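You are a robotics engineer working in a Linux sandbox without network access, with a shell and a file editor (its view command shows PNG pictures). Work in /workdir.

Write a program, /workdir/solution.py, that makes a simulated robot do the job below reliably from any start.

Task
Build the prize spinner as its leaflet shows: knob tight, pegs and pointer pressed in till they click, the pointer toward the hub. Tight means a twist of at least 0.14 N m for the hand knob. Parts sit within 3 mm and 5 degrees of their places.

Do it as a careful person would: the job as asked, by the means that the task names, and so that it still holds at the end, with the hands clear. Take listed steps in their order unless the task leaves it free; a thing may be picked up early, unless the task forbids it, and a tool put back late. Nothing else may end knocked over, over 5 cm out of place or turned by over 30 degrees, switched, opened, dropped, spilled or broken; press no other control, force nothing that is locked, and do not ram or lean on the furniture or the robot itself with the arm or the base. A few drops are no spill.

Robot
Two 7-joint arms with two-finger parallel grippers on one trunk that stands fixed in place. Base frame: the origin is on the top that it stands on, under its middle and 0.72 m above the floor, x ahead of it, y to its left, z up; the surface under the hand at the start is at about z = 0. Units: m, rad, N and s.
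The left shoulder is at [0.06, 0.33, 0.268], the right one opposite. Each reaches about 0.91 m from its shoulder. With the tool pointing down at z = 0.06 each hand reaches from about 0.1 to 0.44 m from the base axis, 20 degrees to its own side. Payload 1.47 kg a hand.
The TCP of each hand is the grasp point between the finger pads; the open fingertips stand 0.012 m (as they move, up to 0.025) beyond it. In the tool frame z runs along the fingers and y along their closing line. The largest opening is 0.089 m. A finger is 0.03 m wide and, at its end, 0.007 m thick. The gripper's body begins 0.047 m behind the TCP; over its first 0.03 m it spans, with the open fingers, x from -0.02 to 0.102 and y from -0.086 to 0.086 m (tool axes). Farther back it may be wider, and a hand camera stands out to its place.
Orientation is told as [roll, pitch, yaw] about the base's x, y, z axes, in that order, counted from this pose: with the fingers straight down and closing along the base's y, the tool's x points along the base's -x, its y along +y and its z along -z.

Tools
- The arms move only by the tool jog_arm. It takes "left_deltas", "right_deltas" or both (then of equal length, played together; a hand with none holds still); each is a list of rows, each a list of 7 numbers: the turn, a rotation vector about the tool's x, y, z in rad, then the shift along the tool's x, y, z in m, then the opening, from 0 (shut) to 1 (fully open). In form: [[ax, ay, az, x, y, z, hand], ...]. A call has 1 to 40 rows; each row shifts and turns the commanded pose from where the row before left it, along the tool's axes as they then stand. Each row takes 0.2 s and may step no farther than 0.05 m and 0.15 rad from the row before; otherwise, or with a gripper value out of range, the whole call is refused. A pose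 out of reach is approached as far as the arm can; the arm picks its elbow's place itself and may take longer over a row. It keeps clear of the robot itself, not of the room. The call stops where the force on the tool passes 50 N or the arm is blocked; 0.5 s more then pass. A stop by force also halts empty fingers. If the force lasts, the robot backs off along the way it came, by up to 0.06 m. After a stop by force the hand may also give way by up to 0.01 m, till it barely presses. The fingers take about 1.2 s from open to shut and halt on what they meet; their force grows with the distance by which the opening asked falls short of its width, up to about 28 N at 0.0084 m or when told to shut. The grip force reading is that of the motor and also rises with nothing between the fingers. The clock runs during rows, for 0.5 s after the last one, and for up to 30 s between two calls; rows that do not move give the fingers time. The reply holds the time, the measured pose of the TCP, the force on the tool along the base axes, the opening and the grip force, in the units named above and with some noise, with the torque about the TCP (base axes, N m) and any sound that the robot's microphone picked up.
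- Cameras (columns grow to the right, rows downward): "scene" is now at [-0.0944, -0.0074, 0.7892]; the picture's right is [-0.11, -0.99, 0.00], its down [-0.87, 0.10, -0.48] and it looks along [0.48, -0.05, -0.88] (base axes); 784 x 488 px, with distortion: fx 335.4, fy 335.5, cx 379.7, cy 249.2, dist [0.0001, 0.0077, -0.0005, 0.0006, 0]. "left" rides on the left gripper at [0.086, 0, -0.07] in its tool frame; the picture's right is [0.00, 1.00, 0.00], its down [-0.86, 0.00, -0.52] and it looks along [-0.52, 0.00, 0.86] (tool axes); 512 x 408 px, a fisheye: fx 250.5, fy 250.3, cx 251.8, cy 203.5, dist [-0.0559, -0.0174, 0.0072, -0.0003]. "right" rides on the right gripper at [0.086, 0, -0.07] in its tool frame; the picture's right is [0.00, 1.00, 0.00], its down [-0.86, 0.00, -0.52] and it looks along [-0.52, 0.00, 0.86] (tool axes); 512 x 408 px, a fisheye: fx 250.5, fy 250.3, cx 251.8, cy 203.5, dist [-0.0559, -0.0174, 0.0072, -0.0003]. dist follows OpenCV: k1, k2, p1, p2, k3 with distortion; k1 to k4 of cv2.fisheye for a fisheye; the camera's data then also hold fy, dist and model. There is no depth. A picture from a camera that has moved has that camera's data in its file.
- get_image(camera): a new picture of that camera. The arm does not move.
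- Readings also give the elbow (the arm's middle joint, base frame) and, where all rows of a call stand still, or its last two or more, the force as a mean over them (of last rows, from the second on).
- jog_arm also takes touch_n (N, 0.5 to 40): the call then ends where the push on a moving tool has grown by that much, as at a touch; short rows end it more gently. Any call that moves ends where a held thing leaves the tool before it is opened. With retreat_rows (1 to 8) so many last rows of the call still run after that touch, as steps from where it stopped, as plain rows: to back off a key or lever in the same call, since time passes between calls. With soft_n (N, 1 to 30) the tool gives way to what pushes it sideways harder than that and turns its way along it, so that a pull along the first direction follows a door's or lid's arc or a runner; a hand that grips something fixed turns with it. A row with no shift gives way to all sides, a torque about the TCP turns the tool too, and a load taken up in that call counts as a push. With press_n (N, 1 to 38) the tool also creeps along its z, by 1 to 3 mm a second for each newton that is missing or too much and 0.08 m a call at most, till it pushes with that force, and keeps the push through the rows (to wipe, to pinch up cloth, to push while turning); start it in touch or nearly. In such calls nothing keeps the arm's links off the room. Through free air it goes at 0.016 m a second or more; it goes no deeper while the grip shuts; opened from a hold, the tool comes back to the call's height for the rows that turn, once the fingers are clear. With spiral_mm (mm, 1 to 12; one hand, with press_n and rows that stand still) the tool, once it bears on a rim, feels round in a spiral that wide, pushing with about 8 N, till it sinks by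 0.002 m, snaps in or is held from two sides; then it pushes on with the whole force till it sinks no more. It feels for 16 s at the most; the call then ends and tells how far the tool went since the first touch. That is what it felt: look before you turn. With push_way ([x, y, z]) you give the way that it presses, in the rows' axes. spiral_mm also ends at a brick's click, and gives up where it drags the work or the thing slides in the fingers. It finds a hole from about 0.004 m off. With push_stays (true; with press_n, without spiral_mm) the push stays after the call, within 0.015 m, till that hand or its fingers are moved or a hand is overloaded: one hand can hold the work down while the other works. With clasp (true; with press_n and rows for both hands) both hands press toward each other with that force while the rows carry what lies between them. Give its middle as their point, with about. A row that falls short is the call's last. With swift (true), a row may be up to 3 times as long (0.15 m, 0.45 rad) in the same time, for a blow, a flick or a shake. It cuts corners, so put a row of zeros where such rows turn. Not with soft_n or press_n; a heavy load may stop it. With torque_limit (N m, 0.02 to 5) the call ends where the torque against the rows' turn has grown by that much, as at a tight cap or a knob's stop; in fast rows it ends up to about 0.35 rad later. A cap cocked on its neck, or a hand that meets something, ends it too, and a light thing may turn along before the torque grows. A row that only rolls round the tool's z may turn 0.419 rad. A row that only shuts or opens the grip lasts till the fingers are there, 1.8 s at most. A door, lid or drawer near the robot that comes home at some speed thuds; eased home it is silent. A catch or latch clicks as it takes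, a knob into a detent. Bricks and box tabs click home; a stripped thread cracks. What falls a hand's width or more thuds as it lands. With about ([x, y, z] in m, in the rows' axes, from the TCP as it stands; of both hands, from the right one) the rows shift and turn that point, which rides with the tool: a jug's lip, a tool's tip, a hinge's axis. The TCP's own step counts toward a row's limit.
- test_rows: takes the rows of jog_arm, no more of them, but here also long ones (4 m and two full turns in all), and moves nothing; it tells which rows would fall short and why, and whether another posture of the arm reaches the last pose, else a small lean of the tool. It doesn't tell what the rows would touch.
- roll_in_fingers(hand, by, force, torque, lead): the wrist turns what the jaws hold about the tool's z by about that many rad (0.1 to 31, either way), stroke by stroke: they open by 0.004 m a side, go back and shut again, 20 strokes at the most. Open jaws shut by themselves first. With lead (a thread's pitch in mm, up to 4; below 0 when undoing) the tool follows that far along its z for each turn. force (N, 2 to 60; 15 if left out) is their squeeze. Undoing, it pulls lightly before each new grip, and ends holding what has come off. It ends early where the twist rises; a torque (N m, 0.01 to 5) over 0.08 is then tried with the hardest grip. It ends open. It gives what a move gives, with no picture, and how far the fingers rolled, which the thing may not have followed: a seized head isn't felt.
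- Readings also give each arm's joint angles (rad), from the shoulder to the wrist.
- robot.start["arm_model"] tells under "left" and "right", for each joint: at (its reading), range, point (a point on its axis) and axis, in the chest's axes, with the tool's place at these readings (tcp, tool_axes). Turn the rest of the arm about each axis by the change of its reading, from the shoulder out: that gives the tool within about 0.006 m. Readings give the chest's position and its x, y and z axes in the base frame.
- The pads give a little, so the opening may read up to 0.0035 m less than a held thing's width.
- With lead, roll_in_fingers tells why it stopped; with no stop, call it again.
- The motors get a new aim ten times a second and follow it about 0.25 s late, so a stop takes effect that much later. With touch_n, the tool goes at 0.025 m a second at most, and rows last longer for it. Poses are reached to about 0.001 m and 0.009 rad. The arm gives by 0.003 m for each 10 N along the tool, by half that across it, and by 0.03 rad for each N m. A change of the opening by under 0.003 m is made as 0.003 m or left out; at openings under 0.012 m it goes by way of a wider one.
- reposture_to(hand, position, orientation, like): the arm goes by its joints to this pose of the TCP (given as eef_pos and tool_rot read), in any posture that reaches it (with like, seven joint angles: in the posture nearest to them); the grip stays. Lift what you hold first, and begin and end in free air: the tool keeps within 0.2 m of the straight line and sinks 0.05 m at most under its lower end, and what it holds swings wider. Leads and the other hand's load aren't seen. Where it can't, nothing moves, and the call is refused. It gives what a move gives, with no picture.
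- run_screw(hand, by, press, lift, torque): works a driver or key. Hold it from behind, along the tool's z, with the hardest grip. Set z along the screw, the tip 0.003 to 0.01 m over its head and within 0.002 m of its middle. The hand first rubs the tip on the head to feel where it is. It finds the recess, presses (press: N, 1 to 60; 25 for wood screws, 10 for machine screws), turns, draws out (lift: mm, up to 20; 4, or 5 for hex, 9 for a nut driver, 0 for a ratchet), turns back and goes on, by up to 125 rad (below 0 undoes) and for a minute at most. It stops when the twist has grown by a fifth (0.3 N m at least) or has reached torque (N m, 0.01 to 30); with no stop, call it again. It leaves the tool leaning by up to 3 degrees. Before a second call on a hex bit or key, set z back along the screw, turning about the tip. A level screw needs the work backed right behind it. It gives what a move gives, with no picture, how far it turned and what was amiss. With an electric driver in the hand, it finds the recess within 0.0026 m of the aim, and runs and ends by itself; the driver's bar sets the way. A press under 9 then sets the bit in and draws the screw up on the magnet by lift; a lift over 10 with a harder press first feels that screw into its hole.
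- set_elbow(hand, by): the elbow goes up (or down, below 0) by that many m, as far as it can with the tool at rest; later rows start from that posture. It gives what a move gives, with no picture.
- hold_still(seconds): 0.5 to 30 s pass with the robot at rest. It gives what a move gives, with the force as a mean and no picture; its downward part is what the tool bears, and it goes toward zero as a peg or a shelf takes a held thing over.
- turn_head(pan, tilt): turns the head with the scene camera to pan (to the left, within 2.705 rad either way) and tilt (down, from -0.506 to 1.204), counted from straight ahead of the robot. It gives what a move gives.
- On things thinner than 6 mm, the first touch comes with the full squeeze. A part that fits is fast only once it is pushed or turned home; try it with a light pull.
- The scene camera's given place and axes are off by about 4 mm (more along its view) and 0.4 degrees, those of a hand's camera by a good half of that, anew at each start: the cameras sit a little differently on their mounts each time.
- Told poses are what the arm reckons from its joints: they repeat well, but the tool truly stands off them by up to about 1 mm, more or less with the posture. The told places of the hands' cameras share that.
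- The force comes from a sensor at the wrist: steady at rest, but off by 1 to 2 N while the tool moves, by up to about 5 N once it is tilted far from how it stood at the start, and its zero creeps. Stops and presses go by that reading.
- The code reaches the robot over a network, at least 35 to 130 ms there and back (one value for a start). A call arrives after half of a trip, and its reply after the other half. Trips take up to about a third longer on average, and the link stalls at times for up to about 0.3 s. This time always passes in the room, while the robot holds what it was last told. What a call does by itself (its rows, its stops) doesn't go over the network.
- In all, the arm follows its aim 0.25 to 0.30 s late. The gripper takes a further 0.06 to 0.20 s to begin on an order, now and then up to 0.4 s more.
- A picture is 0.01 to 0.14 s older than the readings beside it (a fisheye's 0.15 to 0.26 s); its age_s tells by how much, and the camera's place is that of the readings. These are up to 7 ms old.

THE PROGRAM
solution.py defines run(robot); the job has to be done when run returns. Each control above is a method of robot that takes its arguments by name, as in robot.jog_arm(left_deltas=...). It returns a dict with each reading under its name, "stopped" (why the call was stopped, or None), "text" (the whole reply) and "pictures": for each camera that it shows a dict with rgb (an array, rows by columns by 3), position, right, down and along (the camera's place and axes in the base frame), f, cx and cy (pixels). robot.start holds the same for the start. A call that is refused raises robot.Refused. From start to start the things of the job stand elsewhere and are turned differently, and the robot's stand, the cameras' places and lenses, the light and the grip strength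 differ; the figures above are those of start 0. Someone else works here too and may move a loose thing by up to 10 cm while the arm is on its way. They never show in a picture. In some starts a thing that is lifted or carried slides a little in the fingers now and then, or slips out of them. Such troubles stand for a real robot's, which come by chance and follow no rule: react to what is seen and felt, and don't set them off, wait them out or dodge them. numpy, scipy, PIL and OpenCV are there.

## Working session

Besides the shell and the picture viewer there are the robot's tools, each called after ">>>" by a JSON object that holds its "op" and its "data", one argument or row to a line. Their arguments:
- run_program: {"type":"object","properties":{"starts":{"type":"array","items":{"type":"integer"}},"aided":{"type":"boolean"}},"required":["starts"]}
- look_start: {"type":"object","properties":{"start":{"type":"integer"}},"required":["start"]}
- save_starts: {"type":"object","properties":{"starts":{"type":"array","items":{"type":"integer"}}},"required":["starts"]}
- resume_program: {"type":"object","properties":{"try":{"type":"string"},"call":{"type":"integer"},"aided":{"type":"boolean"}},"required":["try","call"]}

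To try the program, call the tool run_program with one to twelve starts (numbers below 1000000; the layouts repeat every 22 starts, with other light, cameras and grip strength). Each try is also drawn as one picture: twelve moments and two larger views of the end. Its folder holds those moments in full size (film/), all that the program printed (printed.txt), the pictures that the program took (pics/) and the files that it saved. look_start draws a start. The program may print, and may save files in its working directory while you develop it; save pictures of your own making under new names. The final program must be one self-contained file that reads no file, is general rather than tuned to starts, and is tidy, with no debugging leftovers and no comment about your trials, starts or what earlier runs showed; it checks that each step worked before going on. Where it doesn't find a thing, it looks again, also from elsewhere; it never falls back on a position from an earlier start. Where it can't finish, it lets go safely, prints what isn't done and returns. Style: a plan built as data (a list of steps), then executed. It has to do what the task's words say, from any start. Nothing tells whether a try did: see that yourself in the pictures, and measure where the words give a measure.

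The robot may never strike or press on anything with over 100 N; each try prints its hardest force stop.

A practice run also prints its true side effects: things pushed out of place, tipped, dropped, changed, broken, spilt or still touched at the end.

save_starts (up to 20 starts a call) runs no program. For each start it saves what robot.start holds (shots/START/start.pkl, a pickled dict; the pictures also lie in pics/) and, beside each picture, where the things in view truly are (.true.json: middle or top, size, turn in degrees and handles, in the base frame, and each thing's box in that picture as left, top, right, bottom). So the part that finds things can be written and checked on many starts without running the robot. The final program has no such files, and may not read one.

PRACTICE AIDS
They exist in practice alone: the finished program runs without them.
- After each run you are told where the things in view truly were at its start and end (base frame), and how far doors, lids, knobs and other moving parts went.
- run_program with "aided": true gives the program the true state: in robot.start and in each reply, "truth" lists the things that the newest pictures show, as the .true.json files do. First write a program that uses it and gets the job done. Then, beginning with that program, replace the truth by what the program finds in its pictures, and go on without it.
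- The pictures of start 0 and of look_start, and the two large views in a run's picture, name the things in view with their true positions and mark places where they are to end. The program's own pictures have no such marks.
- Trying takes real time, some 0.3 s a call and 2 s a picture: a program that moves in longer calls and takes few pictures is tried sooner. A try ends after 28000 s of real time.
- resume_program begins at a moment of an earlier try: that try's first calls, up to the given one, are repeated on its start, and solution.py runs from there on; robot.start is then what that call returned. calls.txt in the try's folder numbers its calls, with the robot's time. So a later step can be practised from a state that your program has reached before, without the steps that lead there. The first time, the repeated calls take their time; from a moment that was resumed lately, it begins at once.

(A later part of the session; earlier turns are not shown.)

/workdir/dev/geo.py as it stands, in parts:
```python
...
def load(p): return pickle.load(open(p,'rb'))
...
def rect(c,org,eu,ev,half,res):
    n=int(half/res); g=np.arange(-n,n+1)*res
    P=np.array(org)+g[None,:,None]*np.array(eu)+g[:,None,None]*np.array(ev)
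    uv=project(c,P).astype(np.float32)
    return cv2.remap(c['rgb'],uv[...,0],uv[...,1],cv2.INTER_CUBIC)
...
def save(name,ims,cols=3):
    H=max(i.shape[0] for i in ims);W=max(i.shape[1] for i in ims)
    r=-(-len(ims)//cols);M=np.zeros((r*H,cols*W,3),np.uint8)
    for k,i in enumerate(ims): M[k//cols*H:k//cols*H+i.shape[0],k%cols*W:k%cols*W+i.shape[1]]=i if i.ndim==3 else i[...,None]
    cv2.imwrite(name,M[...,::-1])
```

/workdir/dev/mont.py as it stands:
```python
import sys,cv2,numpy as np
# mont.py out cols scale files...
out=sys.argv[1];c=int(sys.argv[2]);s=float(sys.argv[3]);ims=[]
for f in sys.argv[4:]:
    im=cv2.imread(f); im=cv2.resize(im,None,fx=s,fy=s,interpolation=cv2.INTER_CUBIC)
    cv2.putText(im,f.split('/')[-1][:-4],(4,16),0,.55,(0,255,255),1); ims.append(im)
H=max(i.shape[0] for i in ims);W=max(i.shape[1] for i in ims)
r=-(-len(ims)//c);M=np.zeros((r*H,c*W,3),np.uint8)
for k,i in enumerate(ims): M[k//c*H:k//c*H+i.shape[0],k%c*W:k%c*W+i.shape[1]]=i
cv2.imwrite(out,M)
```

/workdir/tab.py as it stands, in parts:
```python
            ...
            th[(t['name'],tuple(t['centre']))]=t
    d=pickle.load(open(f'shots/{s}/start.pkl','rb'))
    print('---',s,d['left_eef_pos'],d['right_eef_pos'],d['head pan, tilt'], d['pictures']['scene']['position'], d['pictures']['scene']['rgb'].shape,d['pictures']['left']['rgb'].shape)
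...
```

```bash
cd /workdir; head -42 runs/006_start0/printed.txt | cut -c1-250; cd runs/006_start0;  python3 ../../dev/mont.py ../../v/a.png 3 1 cal0.png cal1.png cal2.png cal3.png cal4.png cal5.png pre.png grip.png held.png
```

```text
<class 'list'>
move left [0.36  0.268 0.2  ] err [-0.7  0.9  0.2] [-0.11  0.    0.  ] None [-0.1, 0.4, 0.4] [0.312, -0.552, -0.101, 2.625, -0.059, 1.065, -2.887] []
move left [0.405 0.268 0.12 ] err [ 0.1 -0.7  0. ] [0.   0.23 0.  ] None [-0.6, 0.6, 0.3] [0.325, -0.227, -0.148, 2.618, -0.047, 0.752, -2.925] []
move left [0.405 0.268 0.12 ] err [0.4 0.2 0. ] [0. 0. 0.] None [-0.2, 0.4, 0.2] [0.323, -0.229, -0.148, 2.621, -0.049, 0.749, -2.927] []
move left [0.405 0.268 0.12 ] err [0.5 0.1 0.1] [0. 0. 0.] None [-0.3, 0.7, 0.3] [0.323, -0.229, -0.148, 2.621, -0.049, 0.749, -2.927] []
move left [0.405 0.268 0.12 ] err [-0.7  0.5  0. ] [0. 0. 0.] None [-0.6, 0.3, 0.2] [0.323, -0.232, -0.148, 2.625, -0.051, 0.749, -2.927] []
move left [0.405 0.268 0.12 ] err [ 0.4 -0.8 -0.1] [0. 0. 0.] None [-0.4, 0.3, 0.2] [0.325, -0.229, -0.147, 2.62, -0.049, 0.749, -2.925] []
0.0002 t 7.5 [0.4053, 0.2673, 0.1199] [0.0, 0.0, 0.0] F [-0.4, 0.3, 0.2] T [-0.05, -0.06, 0.0] w 0.0888 0.0 None []
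0.0002 t 8.3 [0.4053, 0.2673, 0.1199] [0.0, 0.0, 0.0] F [-0.5, 0.2, 0.1] T [-0.03, -0.08, 0.0] w 0.0888 0.0 None []
0.0002 t 9.0 [0.4042, 0.2676, 0.1198] [0.0, 0.0, 0.0] F [-0.3, 0.0, 0.0] T [0.0, -0.04, 0.01] w 0.0888 0.1 None []
0.0005 t 9.8 [0.4043, 0.2675, 0.1198] [0.0, 0.0, 0.0] F [-0.2, 0.1, -0.1] T [-0.01, -0.02, 0.01] w 0.0888 0.2 None []
-0.0005 t 10.5 [0.4043, 0.2675, 0.1198] [0.0, 0.0, 0.0] F [-0.3, 0.2, 0.1] T [-0.02, -0.05, 0.0] w 0.0888 0.0 None []
-0.0005 t 11.3 [0.4054, 0.2674, 0.1198] [0.0, 0.0, 0.0] F [-0.5, 0.4, 0.0] T [-0.06, -0.08, 0.0] w 0.0888 0.1 None []
0.001 t 12.1 [0.4043, 0.2675, 0.1198] [0.0, 0.0, 0.0] F [-0.3, 0.4, -0.3] T [-0.05, -0.04, 0.0] w 0.0888 0.0 None []
0 t 12.8 [0.4044, 0.2675, 0.1199] [0.0, 0.0, 0.0] F [-0.3, 0.4, -0.3] T [-0.06, -0.04, 0.0] w 0.0888 0.0 None []
0 t 13.6 [0.4044, 0.2675, 0.1199] [0.0, 0.0, 0.0] F [-0.3, 0.5, -0.4] T [-0.07, -0.04, -0.01] w 0.0888 0.0 None []
move left [0.435 0.268 0.12 ] err [ 0.2  0.  -0.5] [0.   0.11 0.  ] None [-0.3, 0.2, -0.8] [0.326, -0.127, -0.162, 2.52, -0.03, 0.749, -2.955] []
still t 15.1 [0.4347, 0.2681, 0.1195] [0.0, 0.0, 0.0] F [-0.5, 0.0, -0.6] T [0.0, -0.08, 0.0] w 0.0888 0.0 None []
move left [0.4159 0.296  0.12  ] err [ 0.5 -0.2  0.8] [ 0.12 -0.17  0.06] None [-0.3, 0.1, -0.4] [0.183, -0.209, -0.087, 2.601, -0.031, 0.745, -1.82] []
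still t 18.4 [0.4165, 0.2957, 0.121] [-0.003, -0.003, 1.199] F [-0.3, 0.1, -0.2] T [-0.02, -0.05, 0.0] w 0.0888 0.1 None []
move left [0.3829 0.2883 0.12  ] err [-0.3  0.  -0.2] [ 0.01 -0.32  0.12] None [-0.3, 0.5, 0.2] [0.049, -0.325, 0.084, 2.709, 0.038, 0.75, -0.641] []
still t 21.6 [0.3827, 0.2883, 0.1197] [-0.002, 0.004, 2.4] F [-0.1, 0.6, 0.0] T [-0.09, -0.01, 0.0] w 0.0888 0.0 None []
move left [0.4159 0.24   0.12  ] err [-0.2  0.4 -0.2] [-0.17  0.12  0.23] None [-0.3, 0.5, 0.0] [-0.269, -0.195, 0.518, 2.564, 0.145, 0.756, 2.082] []
still t 27.0 [0.4155, 0.2405, 0.1197] [-0.003, -0.002, -1.199] F [-0.3, 0.5, 0.2] T [-0.08, -0.05, 0.01] w 0.0888 0.0 None []
move left [0.405 0.268 0.12 ] err [ 0.  -0.5  0. ] [-0.    0.11  0.29] None [0.1, 0.3, -0.3] [-1.421, -0.244, 1.539, 2.339, 0.298, 1.138, 3.058] []
still t 30.3 [0.405, 0.2675, 0.1201] [0.0, 0.3, 0.002] F [-0.2, 0.3, -0.5] T [-0.04, -0.02, 0.01] w 0.0888 0.1 None []
move left [0.405 0.268 0.12 ] err [0.9 0.4 0.8] [0.27 0.11 0.08] None [-0.3, 0.6, 0.4] [-0.677, -0.634, 1.025, 2.812, 0.897, 0.564, 2.724] []
still t 32.7 [0.4057, 0.2681, 0.1204] [0.005, -0.297, 0.0] F [-0.3, 0.6, 0.4] T [-0.08, -0.03, -0.03] w 0.0888 0.1 None []
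move left [0.435 0.268 0.18 ] err [-1.   0.   0.5] [ 0.   -0.29  0.  ] None [-0.3, 0.2, 0.1] [-0.963, -0.515, 1.045, 2.421, 0.511, 1.052, 2.892] []
still t 34.7 [0.4342, 0.2679, 0.1803] [0.0, -0.005, -0.002] F [-0.2, 0.1, 0.1] T [-0.02, -0.05, 0.0] w 0.0888 0.1 None []
move left [0.405 0.268 0.08 ] err [ 0.1 -0.6  0.2] [-0.11  0.11  0.  ] None [-0.2, 0.4, 0.1] [-1.093, -0.414, 1.325, 2.625, 0.628, 0.728, 2.854] []
still t 36.6 [0.4051, 0.2673, 0.0803] [-0.002, 0.0, 0.0] F [-0.2, 0.6, 0.1] T [-0.07, -0.03, 0.01] w 0.0888 0.1 None []
move left [0.2379 0.322  0.0842] err [-0.1  0.  -0.2] [-0.22 -0.29  0.04] None [-0.1, 0.1, -0.5] [-0.641, -0.897, 0.822, 3.005, 0.649, 1.168, 2.669] []
move left [0.2379 0.322  0.0412] err [0.2 0.3 0.6] [0.28 0.75 0.11] None [-0.2, 0.4, 0.1] [-0.452, -0.548, 0.653, 3.056, 0.468, 0.817, 2.864] []
move left [0.2379 0.322  0.0412] err [-0.8  0.  -0.7] [-0.34 -0.34  0.07] None [-0.1, 0.4, -0.1] [-0.436, -0.564, 0.639, 3.074, 0.492, 0.805, 2.843] []
move left [0.2379 0.322  0.0412] err [0.6 0.  0.3] [0.28 0.17 0.06] None [-0.3, 0.4, -0.2] [-0.445, -0.557, 0.651, 3.063, 0.478, 0.812, 2.859] []
grip t 42.6 [0.2384, 0.322, 0.0414] [0.005, 0.203, 0.002] F [-0.4, 0.3, 0.0] T [-0.04, -0.05, 0.01] w 0.03 27.8 None []
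move left [0.2379 0.322  0.1492] err [-0.8  0.6  0.3] [-0.11 -0.06  0.02] None [-0.2, 0.3, -0.2] [-0.442, -0.941, 0.464, 2.904, 0.342, 1.346, 2.836] []
move left [ 0.2839 -0.0836  0.1492] err [-18.6 155.8  -0.9] [-0.   -0.   -0.29] None [0.0, 0.1, -0.4] [-0.745, -1.253, 1.22, 2.421, 1.086, 1.751, 3.06] []
move left [ 0.2839 -0.0836  0.1312] err [-18.3 156.1  17.4] [-0.   -0.06 -0.29] None [0.0, 0.3, -0.3] [-0.745, -1.253, 1.218, 2.421, 1.084, 1.751, 3.058] []
move left [ 0.2839 -0.0836  0.1312] err [-18.3 156.2  17.4] [-0.   -0.06 -0.29] None [0.0, 0.2, -0.2] [-0.745, -1.253, 1.218, 2.421, 1.084, 1.751, 3.058] []
move left [ 0.2839 -0.0836  0.1312] err [-18.3 156.1  17.4] [-0.   -0.06 -0.29] None [-0.1, 0.3, -0.2] [-0.745, -1.253, 1.218, 2.421, 1.084, 1.751, 3.058] []
```

View /workdir/v/a.png

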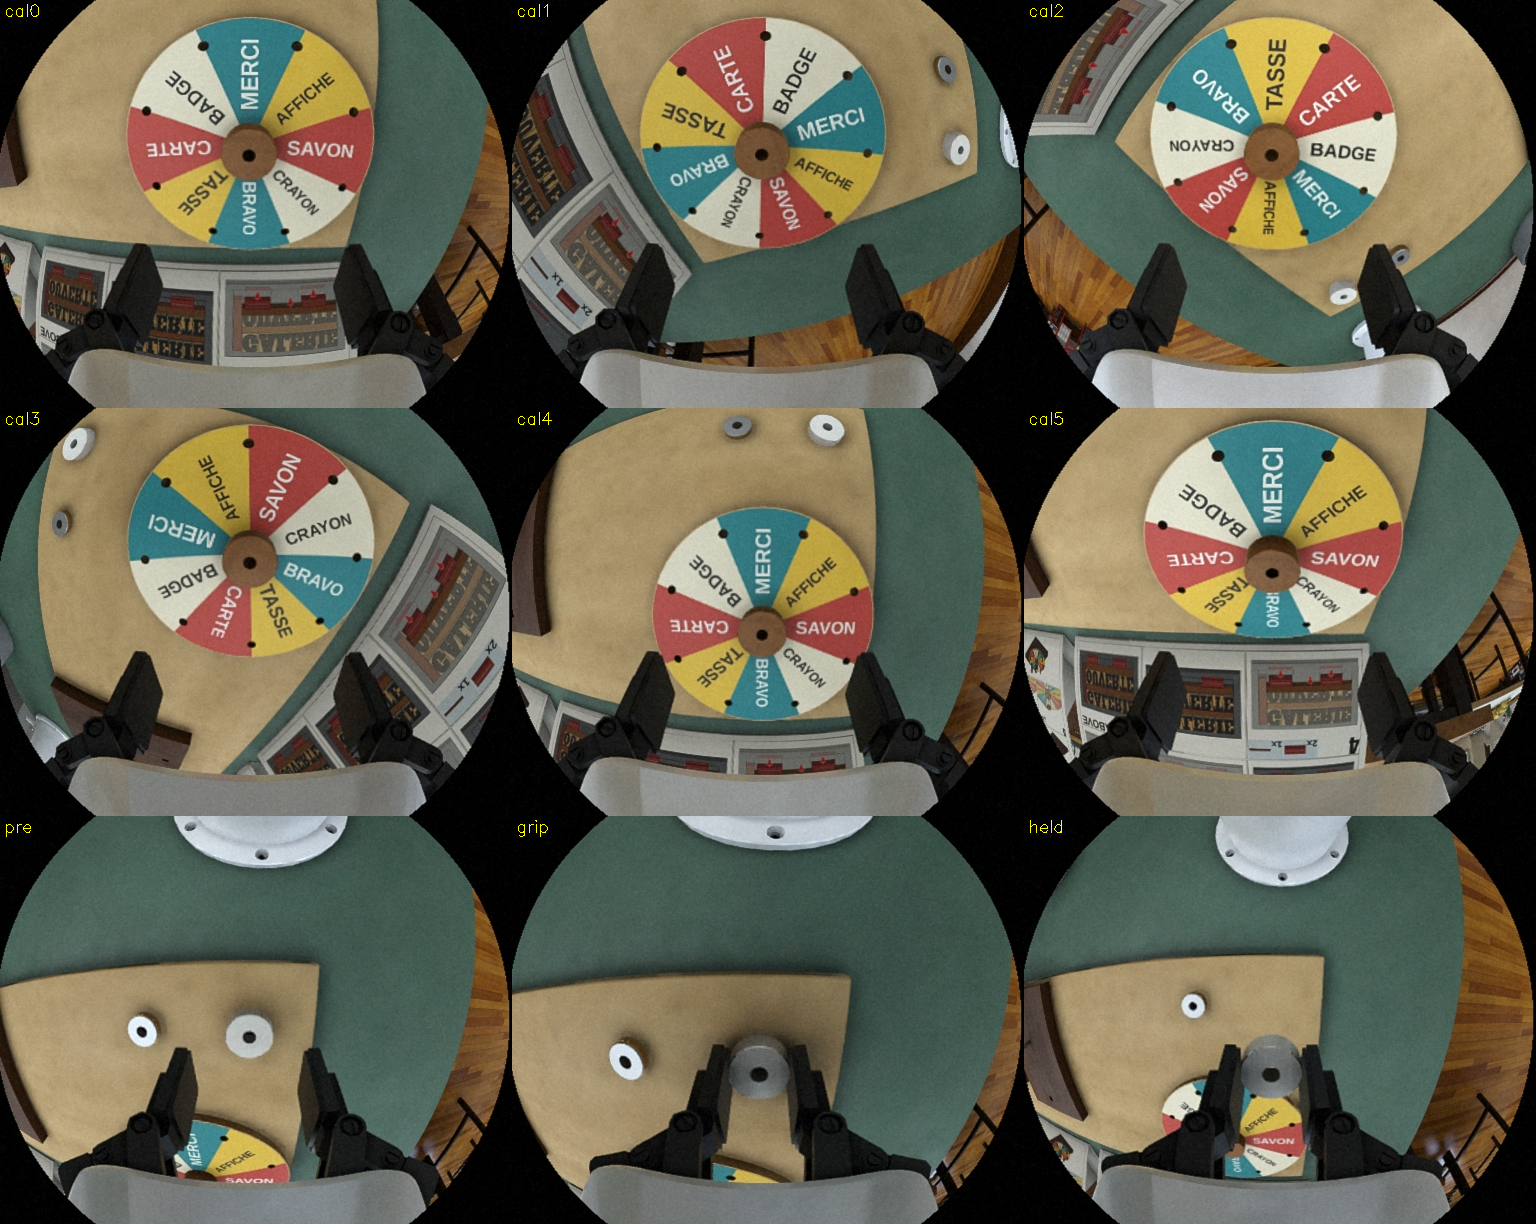

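View /workdir/runs/006_start0/film.png

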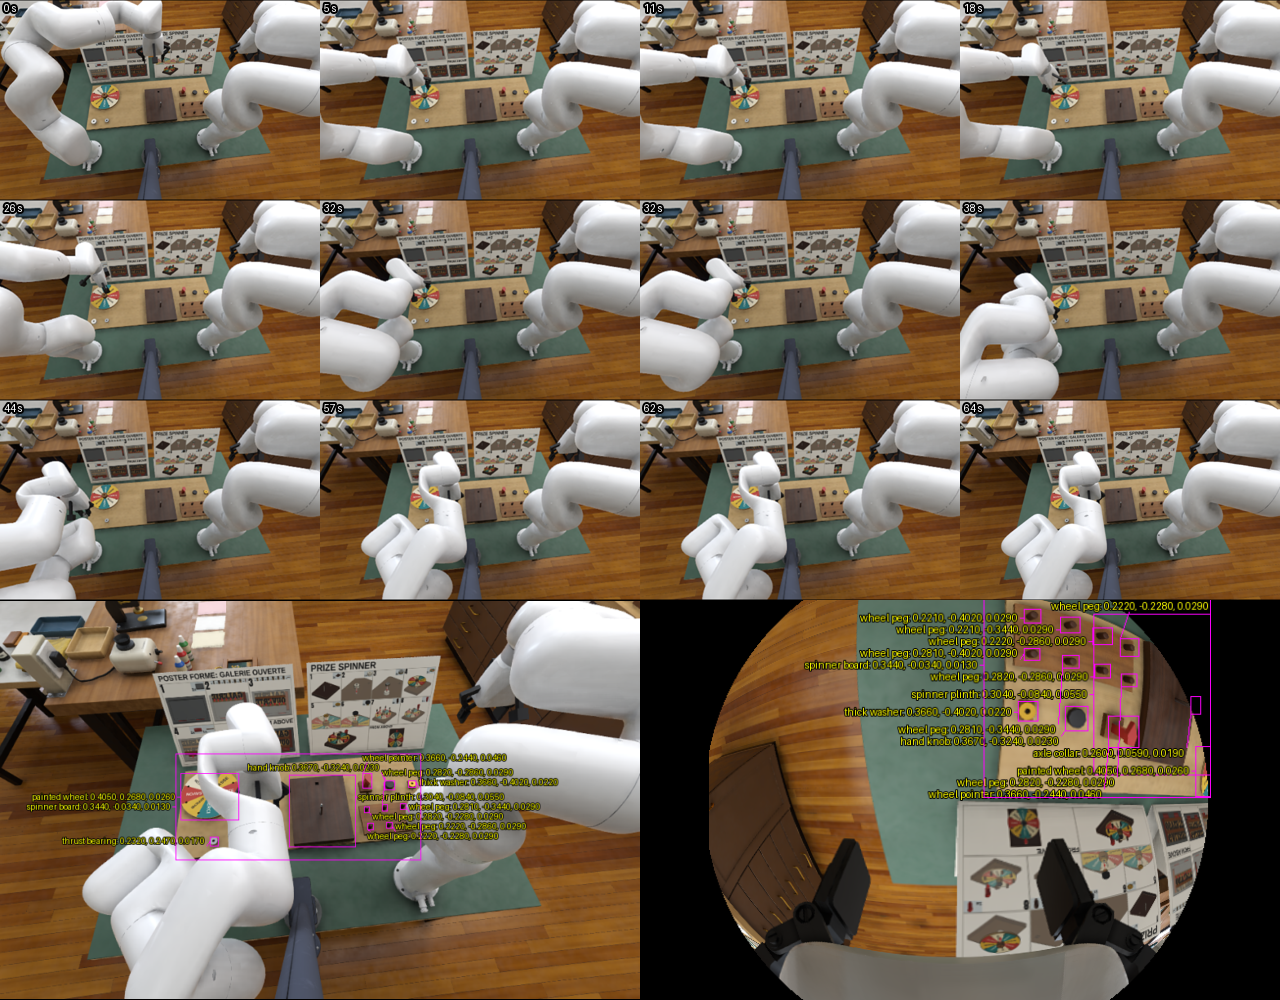

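```bash
cd /workdir; cat > dev/lib1.py <<'E'
import math, json, pickle
import numpy as np, cv2
from scipy.spatial.transform import Rotation as Rot
R0=np.diag([-1.,1.,-1.]); Z=np.array([0,0,1.])
def rmat(rpy): return Rot.from_euler('xyz',rpy).as_matrix()@R0
def down(yaw=0.,pitch=0.,roll=0.): return rmat([roll,pitch,yaw])
class Stop(Exception): pass
class Bot:
    def __init__(s,robot):
        s.r=robot; s.last=robot.start; s.n=0
        s.open={h:min(1,robot.start[h+'_width']/0.0888) if robot.start[h+'_grip_force']<5 else 0 for h in('left','right')}
        s.cmd={h:s.pose(h) for h in('left','right')}
    def pose(s,h): return np.array(s.last[h+'_eef_pos']),rmat(s.last[h+'_tool_rot'])
    def sync(s,h): s.cmd[h]=s.pose(h)
    def rows(s,h,p,R,op=None,step=.04,turn=.14):
        p0,Ra=s.cmd[h]; op=s.open[h] if op is None else op
        rv=Rot.from_matrix(Ra.T@R).as_rotvec(); d=np.array(p)-p0
        n=max(1,math.ceil(np.linalg.norm(d)/step),math.ceil(np.linalg.norm(rv)/turn))
        out=[];Rc=Ra
        for i in range(n):
            out.append([*(rv/n),*(Rc.T@d/n),op]); Rc=Rc@Rot.from_rotvec(rv/n).as_matrix()
        s.open[h]=op
        return [[float(v) for v in r] for r in out]
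    def move(s,h,p,R=None,op=None,step=.04,**kw):
        if R is None: R=s.cmd[h][1]
        p=np.array(p,float)
        rows=s.rows(h,p,R,op,step)
        for i in range(0,len(rows),40):
            s.last=s.r.jog_arm(**{h+'_deltas':rows[i:i+40]},**kw)
            if s.last['stopped']: break
        q,Rq=s.pose(h); s.cmd[h]=(p,R)
        print('move',h,np.round(p,4),'err',np.round((q-p)*1e3,1),np.round(np.degrees(Rot.from_matrix(Rq@R.T).as_rotvec()),2),s.last['stopped'],s.last[h+'_ft_force'],s.last[h+'_joint angles'],s.extra())
        if s.last['stopped'] or np.linalg.norm(q-p)>.004:
            s.sync(h)
            if not kw: raise Stop('short')
        return s.last
    def extra(s): return [l for l in s.last['text'].split('\n') if not any(l.startswith(k) for k in('t:','left_','right_','chest','head pan','left joints','right joints'))]
    def snap(s,cam,name):
        r=s.r.get_image(camera=cam); p=r['pictures'][cam]
        cv2.imwrite(name+'.png',p['rgb'][...,::-1])
        pickle.dump((p,{k:v for k,v in r.items() if k!='pictures'}),open(name+'.pkl','wb'))
        s.tr=r.get('truth',[])
        return p
    def brief(s,h,tag=''):
        r=s.last
        print(tag,'t',r['t'],r[h+'_eef_pos'],r[h+'_tool_rot'],'F',r[h+'_ft_force'],'T',r[h+'_wrist_torque'],'w',r[h+'_width'],r[h+'_grip_force'],r['stopped'],s.extra())
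    def grip(s,h,w):
        s.open[h]=float(np.clip(w/0.0888,0,1))
        s.last=s.r.jog_arm(**{h+'_deltas':[[0,0,0,0,0,0,s.open[h]]]}); s.brief(h,'grip')
    def still(s,h,n,**kw):
        s.last=s.r.jog_arm(**{h+'_deltas':[[0,0,0,0,0,0,s.open[h]]]*n},**kw); s.brief(h,'still')
        if kw: s.sync(h)
    def truth(s,name):
        for x in s.tr:
            if name in x['name']: print('   TRUTH',x)
E
cat dev/lib1.py > solution.py; cat >> solution.py <<'E'
def run(robot):
    b=Bot(robot); h='left'
    ax=np.array([.279,-.0836,0])
    b.move(h,[0.36,0.268,0.20],down(0.35))
    for name,xy,zt,lean,zseat,w in [('collar',[.233,.322],.017,.2,.036,.03),('bearing',[.232,.247],.0165,.2,.050,.024),('wheel',[.405,.268],.024,0,.059,.036)]:
        R=down(0.35,lean); tip=R@[0,0,.0247]; up=zt-.012
        b.move(h,np.array([*xy,.125])-tip,R,op=.65)
        b.move(h,np.array([*xy,.06])-tip,R)
        b.snap(h,name+'_pre')
        b.move(h,np.array([*xy,zt])-tip,R)
        b.grip(h,0); b.snap(h,name+'_grip')
        b.move(h,np.array([*xy,.12+up])-tip,R); b.snap(h,name+'_held')
        b.move(h,ax+[0,0,.12+up]-tip,R); b.snap(h,name+'_over')
        b.move(h,ax+[0,0,.102+up]-tip,R); b.snap(h,name+'_over2')
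        b.move(h,ax+[0,0,.080+up]-tip,R,touch_n=4,step=.003); b.brief(h,'touch');b.snap(h,name+'_in1')
        if b.last['stopped']:
            b.still(h,5,press_n=8,spiral_mm=4,push_way=list(R.T@-Z)); b.snap(h,name+'_sp')
        p=b.cmd[h][0].copy(); p[2]=zseat+up-.003-tip[2]
        b.move(h,p,R,touch_n=8,step=.004); b.brief(h,'touch');b.snap(h,name+'_in2'); print('seat err',b.pose(h)[0][2]-(zseat+up-tip[2]))
        b.grip(h,w+.015)
        b.move(h,ax+[0,0,.135]-tip,R); b.snap(h,name+'_after'); b.truth(name)
    b.move(h,[0.36,0.30,0.20],down(0.35))
E
```

```text
(no output)
```

>>> {"op": "run_program", "data": {
  "starts": [0],
  "aided": true
}}

```text
start 0: the program ran to its end; ended at 95 s after 65 calls; force stops 0; side effects: none; picture: runs/007_start0/film.png
truly, at the start (base frame, m): spinner plinth middle [0.304, -0.084, 0.055], turned -91.0 degrees; axle collar middle [0.233, 0.322, 0.019], turned -91.0 degrees; thrust bearing middle [0.232, 0.247, 0.017], turned -91.0 degrees; thick washer middle [0.366, -0.402, 0.022], turned -91.0 degrees; painted wheel middle [0.405, 0.268, 0.026], turned -91.0 degrees; wheel peg middle [0.222, -0.228, 0.029], turned -1.0 degrees; wheel peg middle [0.222, -0.286, 0.029], turned -1.0 degrees; wheel peg middle [0.221, -0.344, 0.029], turned -1.0 degrees; wheel peg middle [0.221, -0.402, 0.029], turned -1.0 degrees; wheel peg middle [0.282, -0.228, 0.029], turned -1.0 degrees; wheel peg middle [0.282, -0.286, 0.029], turned -1.0 degrees; wheel peg middle [0.281, -0.344, 0.029], turned -1.0 degrees; wheel peg middle [0.281, -0.402, 0.029], turned -1.0 degrees; hand knob middle [0.367, -0.324, 0.023], turned -1.0 degrees; wheel pointer middle [0.366, -0.244, 0.046], turned -91.0 degrees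; spinner board middle [0.344, -0.034, 0.013], turned -91.0 degrees
truly, at the end (base frame, m): spinner plinth middle [0.303, -0.077, 0.055], turned -92.0 degrees; thick washer middle [0.366, -0.402, 0.022], turned -91.0 degrees; painted wheel middle [0.278, -0.077, 0.072], turned -93.0 degrees; wheel peg middle [0.223, -0.228, 0.029], turned -1.0 degrees; wheel peg middle [0.222, -0.286, 0.029], turned -1.0 degrees; wheel peg middle [0.221, -0.344, 0.029], turned -1.0 degrees; wheel peg middle [0.221, -0.402, 0.029], turned -1.0 degrees; wheel peg middle [0.283, -0.228, 0.029], turned -1.0 degrees; wheel peg middle [0.282, -0.286, 0.029], turned -1.0 degrees; wheel peg middle [0.281, -0.344, 0.029], turned -1.0 degrees; wheel peg middle [0.281, -0.402, 0.029], turned -1.0 degrees; hand knob middle [0.367, -0.324, 0.023], turned -1.0 degrees; wheel pointer middle [0.366, -0.244, 0.046], turned -91.0 degrees; leaflet middle [0.632, 0.17, 0.133], turned -90.0 degrees; leaflet middle [0.626, -0.291, 0.133], turned -92.0 degrees; spinner board middle [0.344, -0.034, 0.013], turned -91.0 degrees
ed by as much as was asked; the commanded pose now lies on the row's line, as far along as the tool got"]
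touch t 89.3 [0.2808, -0.076, 0.1277] [0.007, 0.017, 0.347] F [-0.2, 0.6, -2.2] T [-0.09, -0.03, 0.0] w 0.0331 28.2 stopped in row 3 (left hand): the force on the tool changed by as much as was asked; the commanded pose now lies on the row's line, as far along as the tool got ["stopped in row 3 (left hand): the force on the tool changed by as much as was asked; the commanded pose now lies on the row's line, as far along as the tool got"]
seat err 0.032000000000000015
grip t 91.4 [0.2808, -0.0771, 0.1278] [0.007, 0.017, 0.347] F [0.0, 0.4, -0.1] T [-0.05, 0.0, 0.0] w 0.0508 0.1 None []
move left [ 0.279  -0.0836  0.1597] err [-0.3 -1.2 -0.4] [-0.07 -0.15 -0.06] None [0.0, 0.1, -0.2] [0.641, 0.086, 0.454, 2.157, -0.051, 0.906, -1.669] []
   TRUTH {'name': 'painted wheel', 'centre': [0.278, -0.077, 0.072], 'size': [0.19, 0.19, 0.027], 'yaw': -93.0, 'tilt': 0, 'foot_top_z': [0.059, 0.086]}
   TRUTH {'name': 'wheel peg', 'centre': [0.223, -0.228, 0.029], 'size': [0.012, 0.012, 0.03], 'yaw': -1.0, 'tilt': 0, 'foot_top_z': [0.014, 0.044]}
   TRUTH {'name': 'wheel peg', 'centre': [0.222, -0.286, 0.029], 'size': [0.012, 0.012, 0.03], 'yaw': -1.0, 'tilt': 0, 'foot_top_z': [0.014, 0.044]}
   TRUTH {'name': 'wheel peg', 'centre': [0.221, -0.344, 0.029], 'size': [0.012, 0.012, 0.03], 'yaw': -1.0, 'tilt': 0, 'foot_top_z': [0.014, 0.044]}
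   TRUTH {'name': 'wheel peg', 'centre': [0.221, -0.402, 0.029], 'size': [0.012, 0.012, 0.03], 'yaw': -1.0, 'tilt': 0, 'foot_top_z': [0.014, 0.044]}
   TRUTH {'name': 'wheel peg', 'centre': [0.283, -0.228, 0.029], 'size': [0.012, 0.012, 0.03], 'yaw': -1.0, 'tilt': 0, 'foot_top_z': [0.014, 0.044]}
   TRUTH {'name': 'wheel peg', 'centre': [0.282, -0.286, 0.029], 'size': [0.012, 0.012, 0.03], 'yaw': -1.0, 'tilt': 0, 'foot_top_z': [0.014, 0.044]}
   TRUTH {'name': 'wheel peg', 'centre': [0.281, -0.344, 0.029], 'size': [0.012, 0.012, 0.03], 'yaw': -1.0, 'tilt': 0, 'foot_top_z': [0.014, 0.044]}
   TRUTH {'name': 'wheel peg', 'centre': [0.281, -0.402, 0.029], 'size': [0.012, 0.012, 0.03], 'yaw': -1.0, 'tilt': 0, 'foot_top_z': [0.014, 0.044]}
   TRUTH {'name': 'wheel pointer', 'centre': [0.366, -0.244, 0.046], 'size': [0.022, 0.037, 0.064], 'yaw': -91.0, 'tilt': 0, 'foot_top_z': [0.014, 0.078]}
move left [0.36 0.3  0.2 ] err [-1.6  0.7  0.2] [-0.09 -0.09  0.06] None [-0.3, 0.0, -0.5] [0.284, -0.579, -0.173, 2.641, -0.105, 1.075, -2.601] []
```

```bash
cd /workdir; grep -v "wheel p" runs/007_start0/printed.txt | sed 's/stopped in row \([0-9]*\) (left hand): the force on the tool changed by as much as was asked; the commanded pose now lies on the row.s line, as far along as the tool got/TOUCH\1/g' | cut -c1-420; cd runs/007_start0;  python3 ../../dev/mont.py ../../v/a.png 3 1 collar_over2.png collar_in1.png collar_after.png bearing_over2.png bearing_in1.png bearing_after.png wheel_held.png wheel_in1.png wheel_after.png
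```

```text
move left [0.36  0.268 0.2  ] err [-0.6  0.2  0.2] [-0.07 -0.15 -0.06] None [0.2, 0.1, 0.2] [0.291, -0.55, -0.08, 2.627, -0.049, 1.061, -2.546] []
move left [0.2376 0.3237 0.1492] err [-0.9 -0.7  0.1] [-0.14 -0.11  0.32] None [-0.3, 0.1, 0.0] [0.19, -0.899, -0.234, 2.929, -0.103, 1.281, -2.688] []
move left [0.2376 0.3237 0.0842] err [-0.8 -0.6  0.5] [-0.04  0.11  0.17] None [-0.2, 0.4, -0.4] [0.194, -0.724, -0.288, 3.047, -0.145, 0.997, -2.704] []
move left [0.2376 0.3237 0.0412] err [-0.3  0.4 -0.2] [-0.06  0.16  0.23] None [-0.2, 0.7, -0.3] [0.215, -0.515, -0.333, 3.093, -0.155, 0.742, -2.724] []
grip t 7.4 [0.2371, 0.3241, 0.041] [0.0, 0.201, 0.354] F [-0.4, 0.5, 0.3] T [-0.07, -0.06, 0.03] w 0.0276 27.8 None []
move left [0.2376 0.3237 0.1492] err [-0.6 -0.1 -0. ] [-0.02  0.05  0.23] None [-0.2, 0.3, -0.5] [0.19, -0.888, -0.232, 2.925, -0.105, 1.279, -2.69] []
move left [ 0.2836 -0.0819  0.1492] err [ 0.9 -1.   0.1] [-0.02  0.05  0.23] None [-0.1, 0.6, -0.7] [0.679, 0.134, 0.323, 2.126, 0.19, 0.941, -1.904] []
move left [ 0.2836 -0.0819  0.1312] err [ 0.3 -0.4 -0. ] [0.09 0.09 0.21] None [-0.2, 0.4, -0.4] [0.681, 0.162, 0.325, 2.149, 0.187, 0.892, -1.906] []
move left [ 0.2836 -0.0819  0.1092] err [0.4 0.  9.9] [-0.02  0.05  0.23] TOUCH6 [-0.4, 0.4, -0.7] [0.681, 0.183, 0.325, 2.162, 0.183, 0.857, -1.909] ["TOUCH6"]
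touch t 14.4 [0.284, -0.0819, 0.1191] [0.0, 0.201, 0.354] F [-0.4, 0.4, -0.7] T [-0.07, -0.05, 0.02] w 0.0276 28.0 TOUCH6 ["TOUCH6"]
still t 34.8 [0.2838, -0.0755, 0.0644] [-0.003, 0.209, 0.342] F [-1.8, -2.8, 2.3] T [-0.1, 0.07, 0.03] w 0.0276 27.8 None ['the left tool went since the first touch: [-0.0005, 0.0063, -0.0005]']
move left [ 0.2838 -0.0755  0.0622] err [-0.2  0.1  2.2] [-0.18  0.18 -0.03] None [-3.2, -1.0, 6.7] [0.653, 0.284, 0.349, 2.222, 0.159, 0.703, -1.925] []
touch t 35.6 [0.2836, -0.0754, 0.0644] [-0.002, 0.204, 0.349] F [-3.2, -1.0, 6.7] T [-0.14, 0.14, 0.03] w 0.0276 27.9 None []
seat err -0.0008076444726786564
grip t 37.3 [0.2835, -0.0752, 0.0643] [0.0, 0.204, 0.349] F [-0.3, 0.7, -0.1] T [-0.1, -0.05, 0.03] w 0.0449 0.1 None []
move left [ 0.2836 -0.0819  0.1592] err [ 0.4  0.6 -1.5] [ 0.37 -0.35 -0.1 ] None [-0.3, 0.4, -0.5] [0.635, 0.117, 0.37, 2.121, 0.176, 0.963, -1.894] []
   TRUTH {'name': 'axle collar', 'centre': [0.278, -0.077, 0.043], 'size': [0.03, 0.03, 0.014], 'yaw': -92.0, 'tilt': 0, 'foot_top_z': [0.036, 0.05]}
move left [0.2366 0.2487 0.1492] err [0.8 0.6 1.7] [ 0.26 -0.39 -0.08] None [-0.1, 0.2, -0.2] [0.354, -0.831, -0.056, 2.909, 0.082, 1.215, -2.506] []
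move left [0.2366 0.2487 0.0842] err [0.5 1.5 0.7] [ 0.26 -0.21  0.02] None [-0.2, 0.5, 0.1] [0.372, -0.656, -0.079, 3.03, 0.087, 0.927, -2.536] []
move left [0.2366 0.2487 0.0407] err [1.1 1.4 1.2] [ 0.28 -0.27 -0.09] None [0.0, 0.3, 0.1] [0.405, -0.457, -0.101, 3.074, 0.115, 0.681, -2.571] []
grip t 46.1 [0.2376, 0.2502, 0.0418] [0.003, 0.194, 0.349] F [-0.1, 0.5, 0.2] T [-0.07, -0.01, 0.01] w 0.0221 27.9 None []
move left [0.2366 0.2487 0.1487] err [0.1 0.6 1.1] [ 0.28 -0.27 -0.09] None [-0.4, 0.2, -0.6] [0.354, -0.831, -0.054, 2.915, 0.082, 1.213, -2.508] []
move left [ 0.2836 -0.0819  0.1487] err [ 1.4  0.3 -1.6] [ 0.28 -0.27 -0.09] None [-0.2, 0.5, -0.4] [0.67, 0.136, 0.333, 2.131, 0.18, 0.935, -1.901] []
move left [ 0.2836 -0.0819  0.1307] err [ 1.4  1.3 -1.1] [ 0.22 -0.28 -0.08] None [0.0, 0.6, -0.1] [0.672, 0.164, 0.333, 2.152, 0.175, 0.887, -1.904] []
move left [ 0.2836 -0.0819  0.1087] err [ 1.4  1.1 19.2] [ 0.28 -0.27 -0.09] TOUCH3 [-0.4, 1.1, 0.3] [0.67, 0.168, 0.335, 2.154, 0.173, 0.883, -1.902] ["TOUCH3"]
touch t 52.0 [0.285, -0.0808, 0.1279] [0.003, 0.194, 0.349] F [-0.4, 1.1, 0.3] T [-0.1, -0.03, 0.02] w 0.0223 27.9 TOUCH3 ["TOUCH3"]
still t 59.4 [0.2858, -0.0737, 0.1197] [0.003, 0.206, 0.353] F [-1.0, 1.2, 0.9] T [-0.16, -0.02, 0.04] w 0.0221 27.8 stopped in row 5 (left hand): it sank and bears again, or is held from two sides; the commanded pose is now the measured one ['the left tool went since the first touch: [0.0009, 0.0074, -0.0078]', 'stopped in row 5 (left hand): it sank and bears again, or is held from two sides; the commanded pose is n
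move left [ 0.2858 -0.0737  0.0757] err [ 0.   0.  43.6] [0.08 0.27 0.14] TOUCH3 [-0.6, 0.9, -0.6] [0.653, 0.168, 0.339, 2.18, 0.188, 0.862, -1.929] ["TOUCH3"]
touch t 60.5 [0.2858, -0.0737, 0.1193] [0.003, 0.204, 0.353] F [-0.6, 0.9, -0.6] T [-0.13, -0.05, 0.03] w 0.0221 28.0 TOUCH3 ["TOUCH3"]
seat err 0.040592355527321336
grip t 62.1 [0.2858, -0.0737, 0.1192] [0.003, 0.204, 0.353] F [-0.5, 0.9, -0.5] T [-0.14, -0.06, 0.04] w 0.0396 0.0 None []
move left [ 0.2836 -0.0819  0.1592] err [0.1 0.2 0.8] [0.08 0.27 0.14] None [-0.4, 0.3, -0.1] [0.651, 0.117, 0.349, 2.114, 0.192, 0.974, -1.902] []
   TRUTH {'name': 'thrust bearing', 'centre': [0.278, -0.077, 0.055], 'size': [0.024, 0.024, 0.009], 'yaw': -93.0, 'tilt': 0, 'foot_top_z': [0.05, 0.059]}
move left [0.405  0.268  0.1497] err [0.6 0.3 0.6] [-0.11 -0.04 -0.29] None [-0.3, 0.4, 0.0] [0.265, -0.293, -0.089, 2.58, -0.031, 0.853, -2.595] []
move left [0.405  0.268  0.0847] err [0.9 0.  1.1] [ 0.    0.   -0.29] None [-0.1, 0.6, -0.2] [0.272, -0.136, -0.096, 2.653, -0.023, 0.623, -2.601] []
move left [0.405  0.268  0.0487] err [ 0.1 -0.1  0.6] [ 0.01  0.13 -0.23] None [-0.5, 0.5, -0.2] [0.276, -0.023, -0.099, 2.676, -0.005, 0.49, -2.615] []
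grip t 68.8 [0.4052, 0.2679, 0.0494] [0.0, 0.0, 0.346] F [0.1, 0.3, -0.5] T [-0.16, -0.08, 0.04] w 0.0331 28.7 None []
move left [0.405  0.268  0.1567] err [0.9 0.  0.7] [ 0.    0.   -0.23] None [0.0, 0.4, -2.2] [0.271, -0.304, -0.093, 2.567, -0.037, 0.88, -2.59] []
move left [ 0.279  -0.0836  0.1567] err [0.9 0.6 0.8] [ 0.    0.   -0.23] None [-0.1, 0.5, -1.9] [0.649, 0.086, 0.44, 2.161, -0.047, 0.904, -1.681] []
move left [ 0.279  -0.0836  0.1387] err [0.6 0.  0.7] [ 0.    0.   -0.23] None [-0.2, 0.8, -1.7] [0.653, 0.119, 0.438, 2.182, -0.066, 0.853, -1.663] []
move left [ 0.279  -0.0836  0.1167] err [ 0.5  0.1 18.8] [ 0.05  0.02 -0.23] TOUCH4 [-0.2, 0.4, -2.2] [0.653, 0.126, 0.438, 2.187, -0.072, 0.843, -1.66] ["TOUCH4"]
touch t 75.7 [0.2795, -0.0835, 0.1355] [0.001, 0.0, 0.346] F [-0.2, 0.4, -2.2] T [-0.05, -0.03, 0.01] w 0.0331 28.0 TOUCH4 ["TOUCH4"]
still t 88.2 [0.2807, -0.0757, 0.1278] [0.007, 0.017, 0.347] F [-0.2, 0.1, -2.0] T [-0.05, 0.0, 0.01] w 0.0331 28.1 stopped in row 5 (left hand): it sank and bears again, or is held from two sides; the commanded pose is now the measured one ['the left tool went since the first touch: [0.0013, 0.0078, -0.0075]', 'stopped in row 5 (left hand): it sank and bears again, or is held from two sides; the commanded pose is no
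move left [ 0.2807 -0.0757  0.0927] err [ 0.1 -0.3 35. ] [ 0.04  1.05 -0.18] TOUCH3 [-0.2, 0.6, -2.2] [0.632, 0.127, 0.443, 2.208, -0.052, 0.827, -1.688] ["TOUCH3"]
touch t 89.3 [0.2808, -0.076, 0.1277] [0.007, 0.017, 0.347] F [-0.2, 0.6, -2.2] T [-0.09, -0.03, 0.0] w 0.0331 28.2 TOUCH3 ["TOUCH3"]
seat err 0.032000000000000015
grip t 91.4 [0.2808, -0.0771, 0.1278] [0.007, 0.017, 0.347] F [0.0, 0.4, -0.1] T [-0.05, 0.0, 0.0] w 0.0508 0.1 None []
move left [ 0.279  -0.0836  0.1597] err [-0.3 -1.2 -0.4] [-0.07 -0.15 -0.06] None [0.0, 0.1, -0.2] [0.641, 0.086, 0.454, 2.157, -0.051, 0.906, -1.669] []
   TRUTH {'name': 'painted wheel', 'centre': [0.278, -0.077, 0.072], 'size': [0.19, 0.19, 0.027], 'yaw': -93.0, 'tilt': 0, 'foot_top_z': [0.059, 0.086]}
move left [0.36 0.3  0.2 ] err [-1.6  0.7  0.2] [-0.09 -0.09  0.06] None [-0.3, 0.0, -0.5] [0.284, -0.579, -0.173, 2.641, -0.105, 1.075, -2.601] []
```

View /workdir/v/a.png

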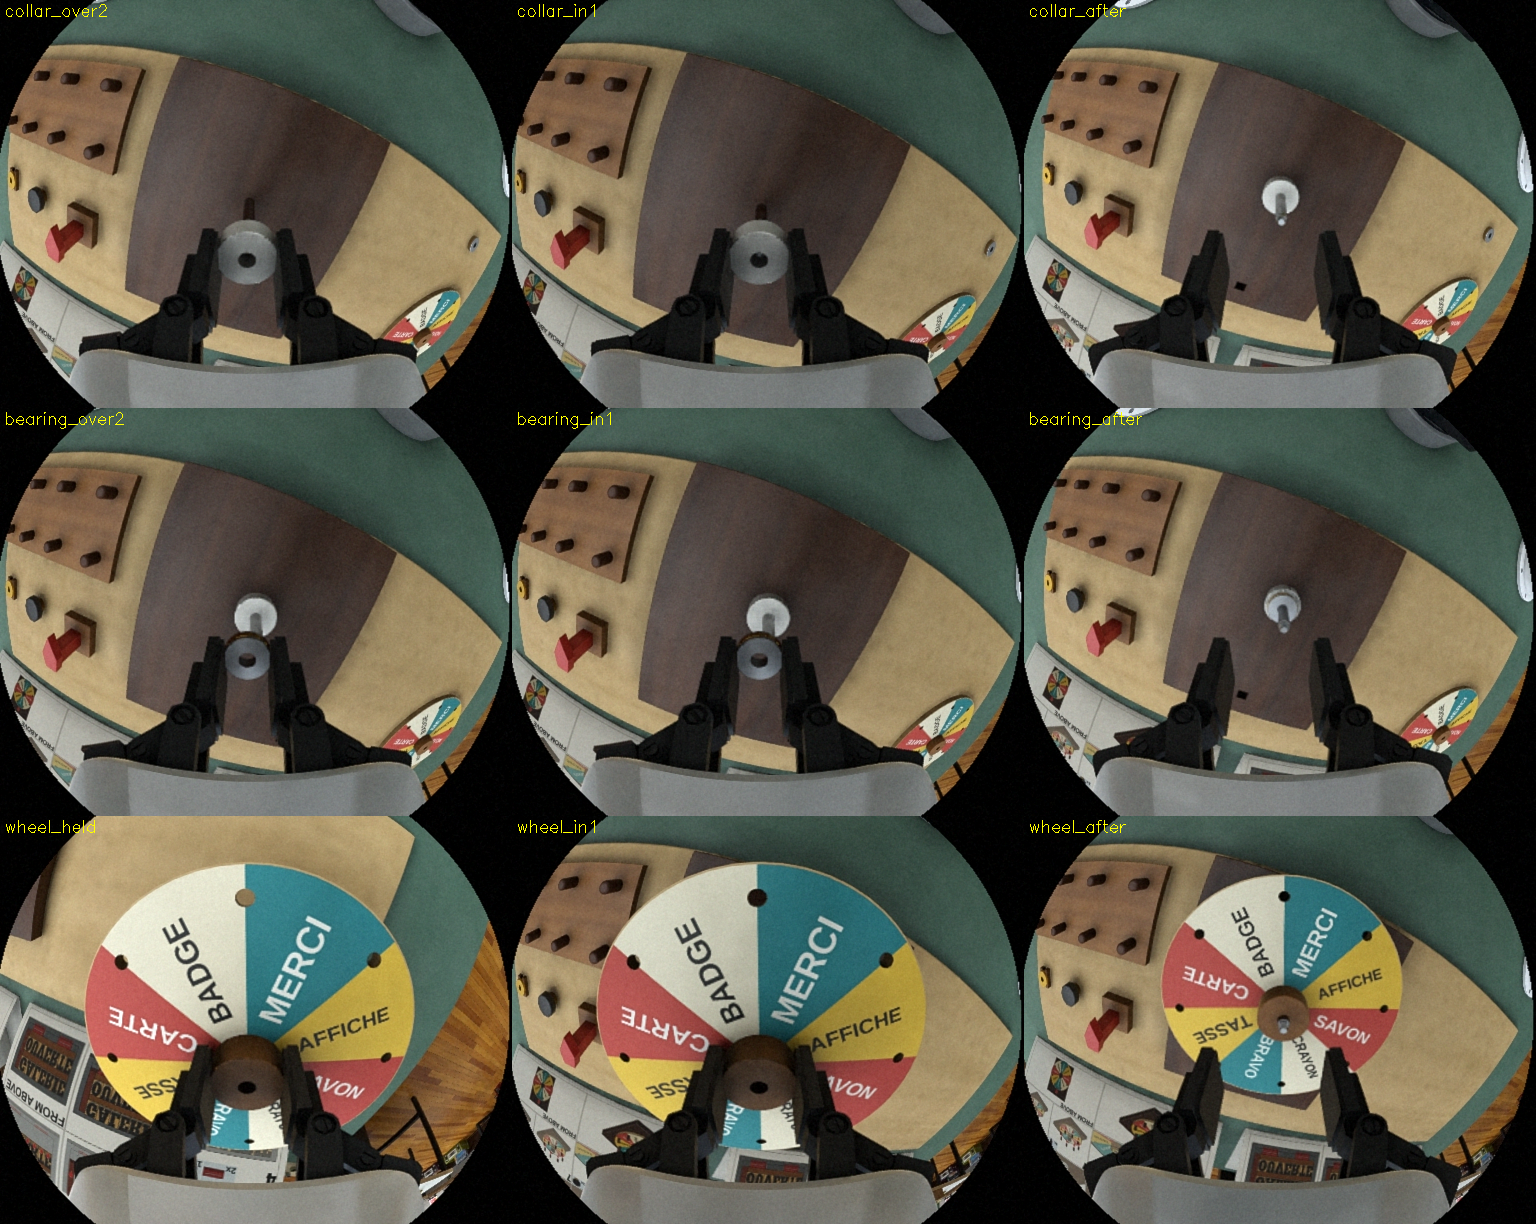

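```bash
cd /workdir; cat > dev/m2.py <<'E'
import sys; sys.path.insert(0,'dev')
from geo import *
ims=[];ims2=[]
for s in range(40):
    d=load(f'shots/{s}/start.pkl')
    im=rect(d['pictures']['scene'],[.40,-.03,.02],[0,-1,0],[-1,0,0],.48,.0025)[60:-80]
    im=im.copy();cv2.putText(im,str(s),(3,14),0,.5,(255,255,0));ims.append(im)
    im=d['pictures']['right']['rgb'][:300,130:].copy();cv2.putText(im,str(s),(3,14),0,.5,(255,255,0));ims2.append(im)
save('v/a.png',ims[:24],4);save('v/b.png',ims2[:20],5)
E
python3 dev/m2.py
```

```text
(no output)
```

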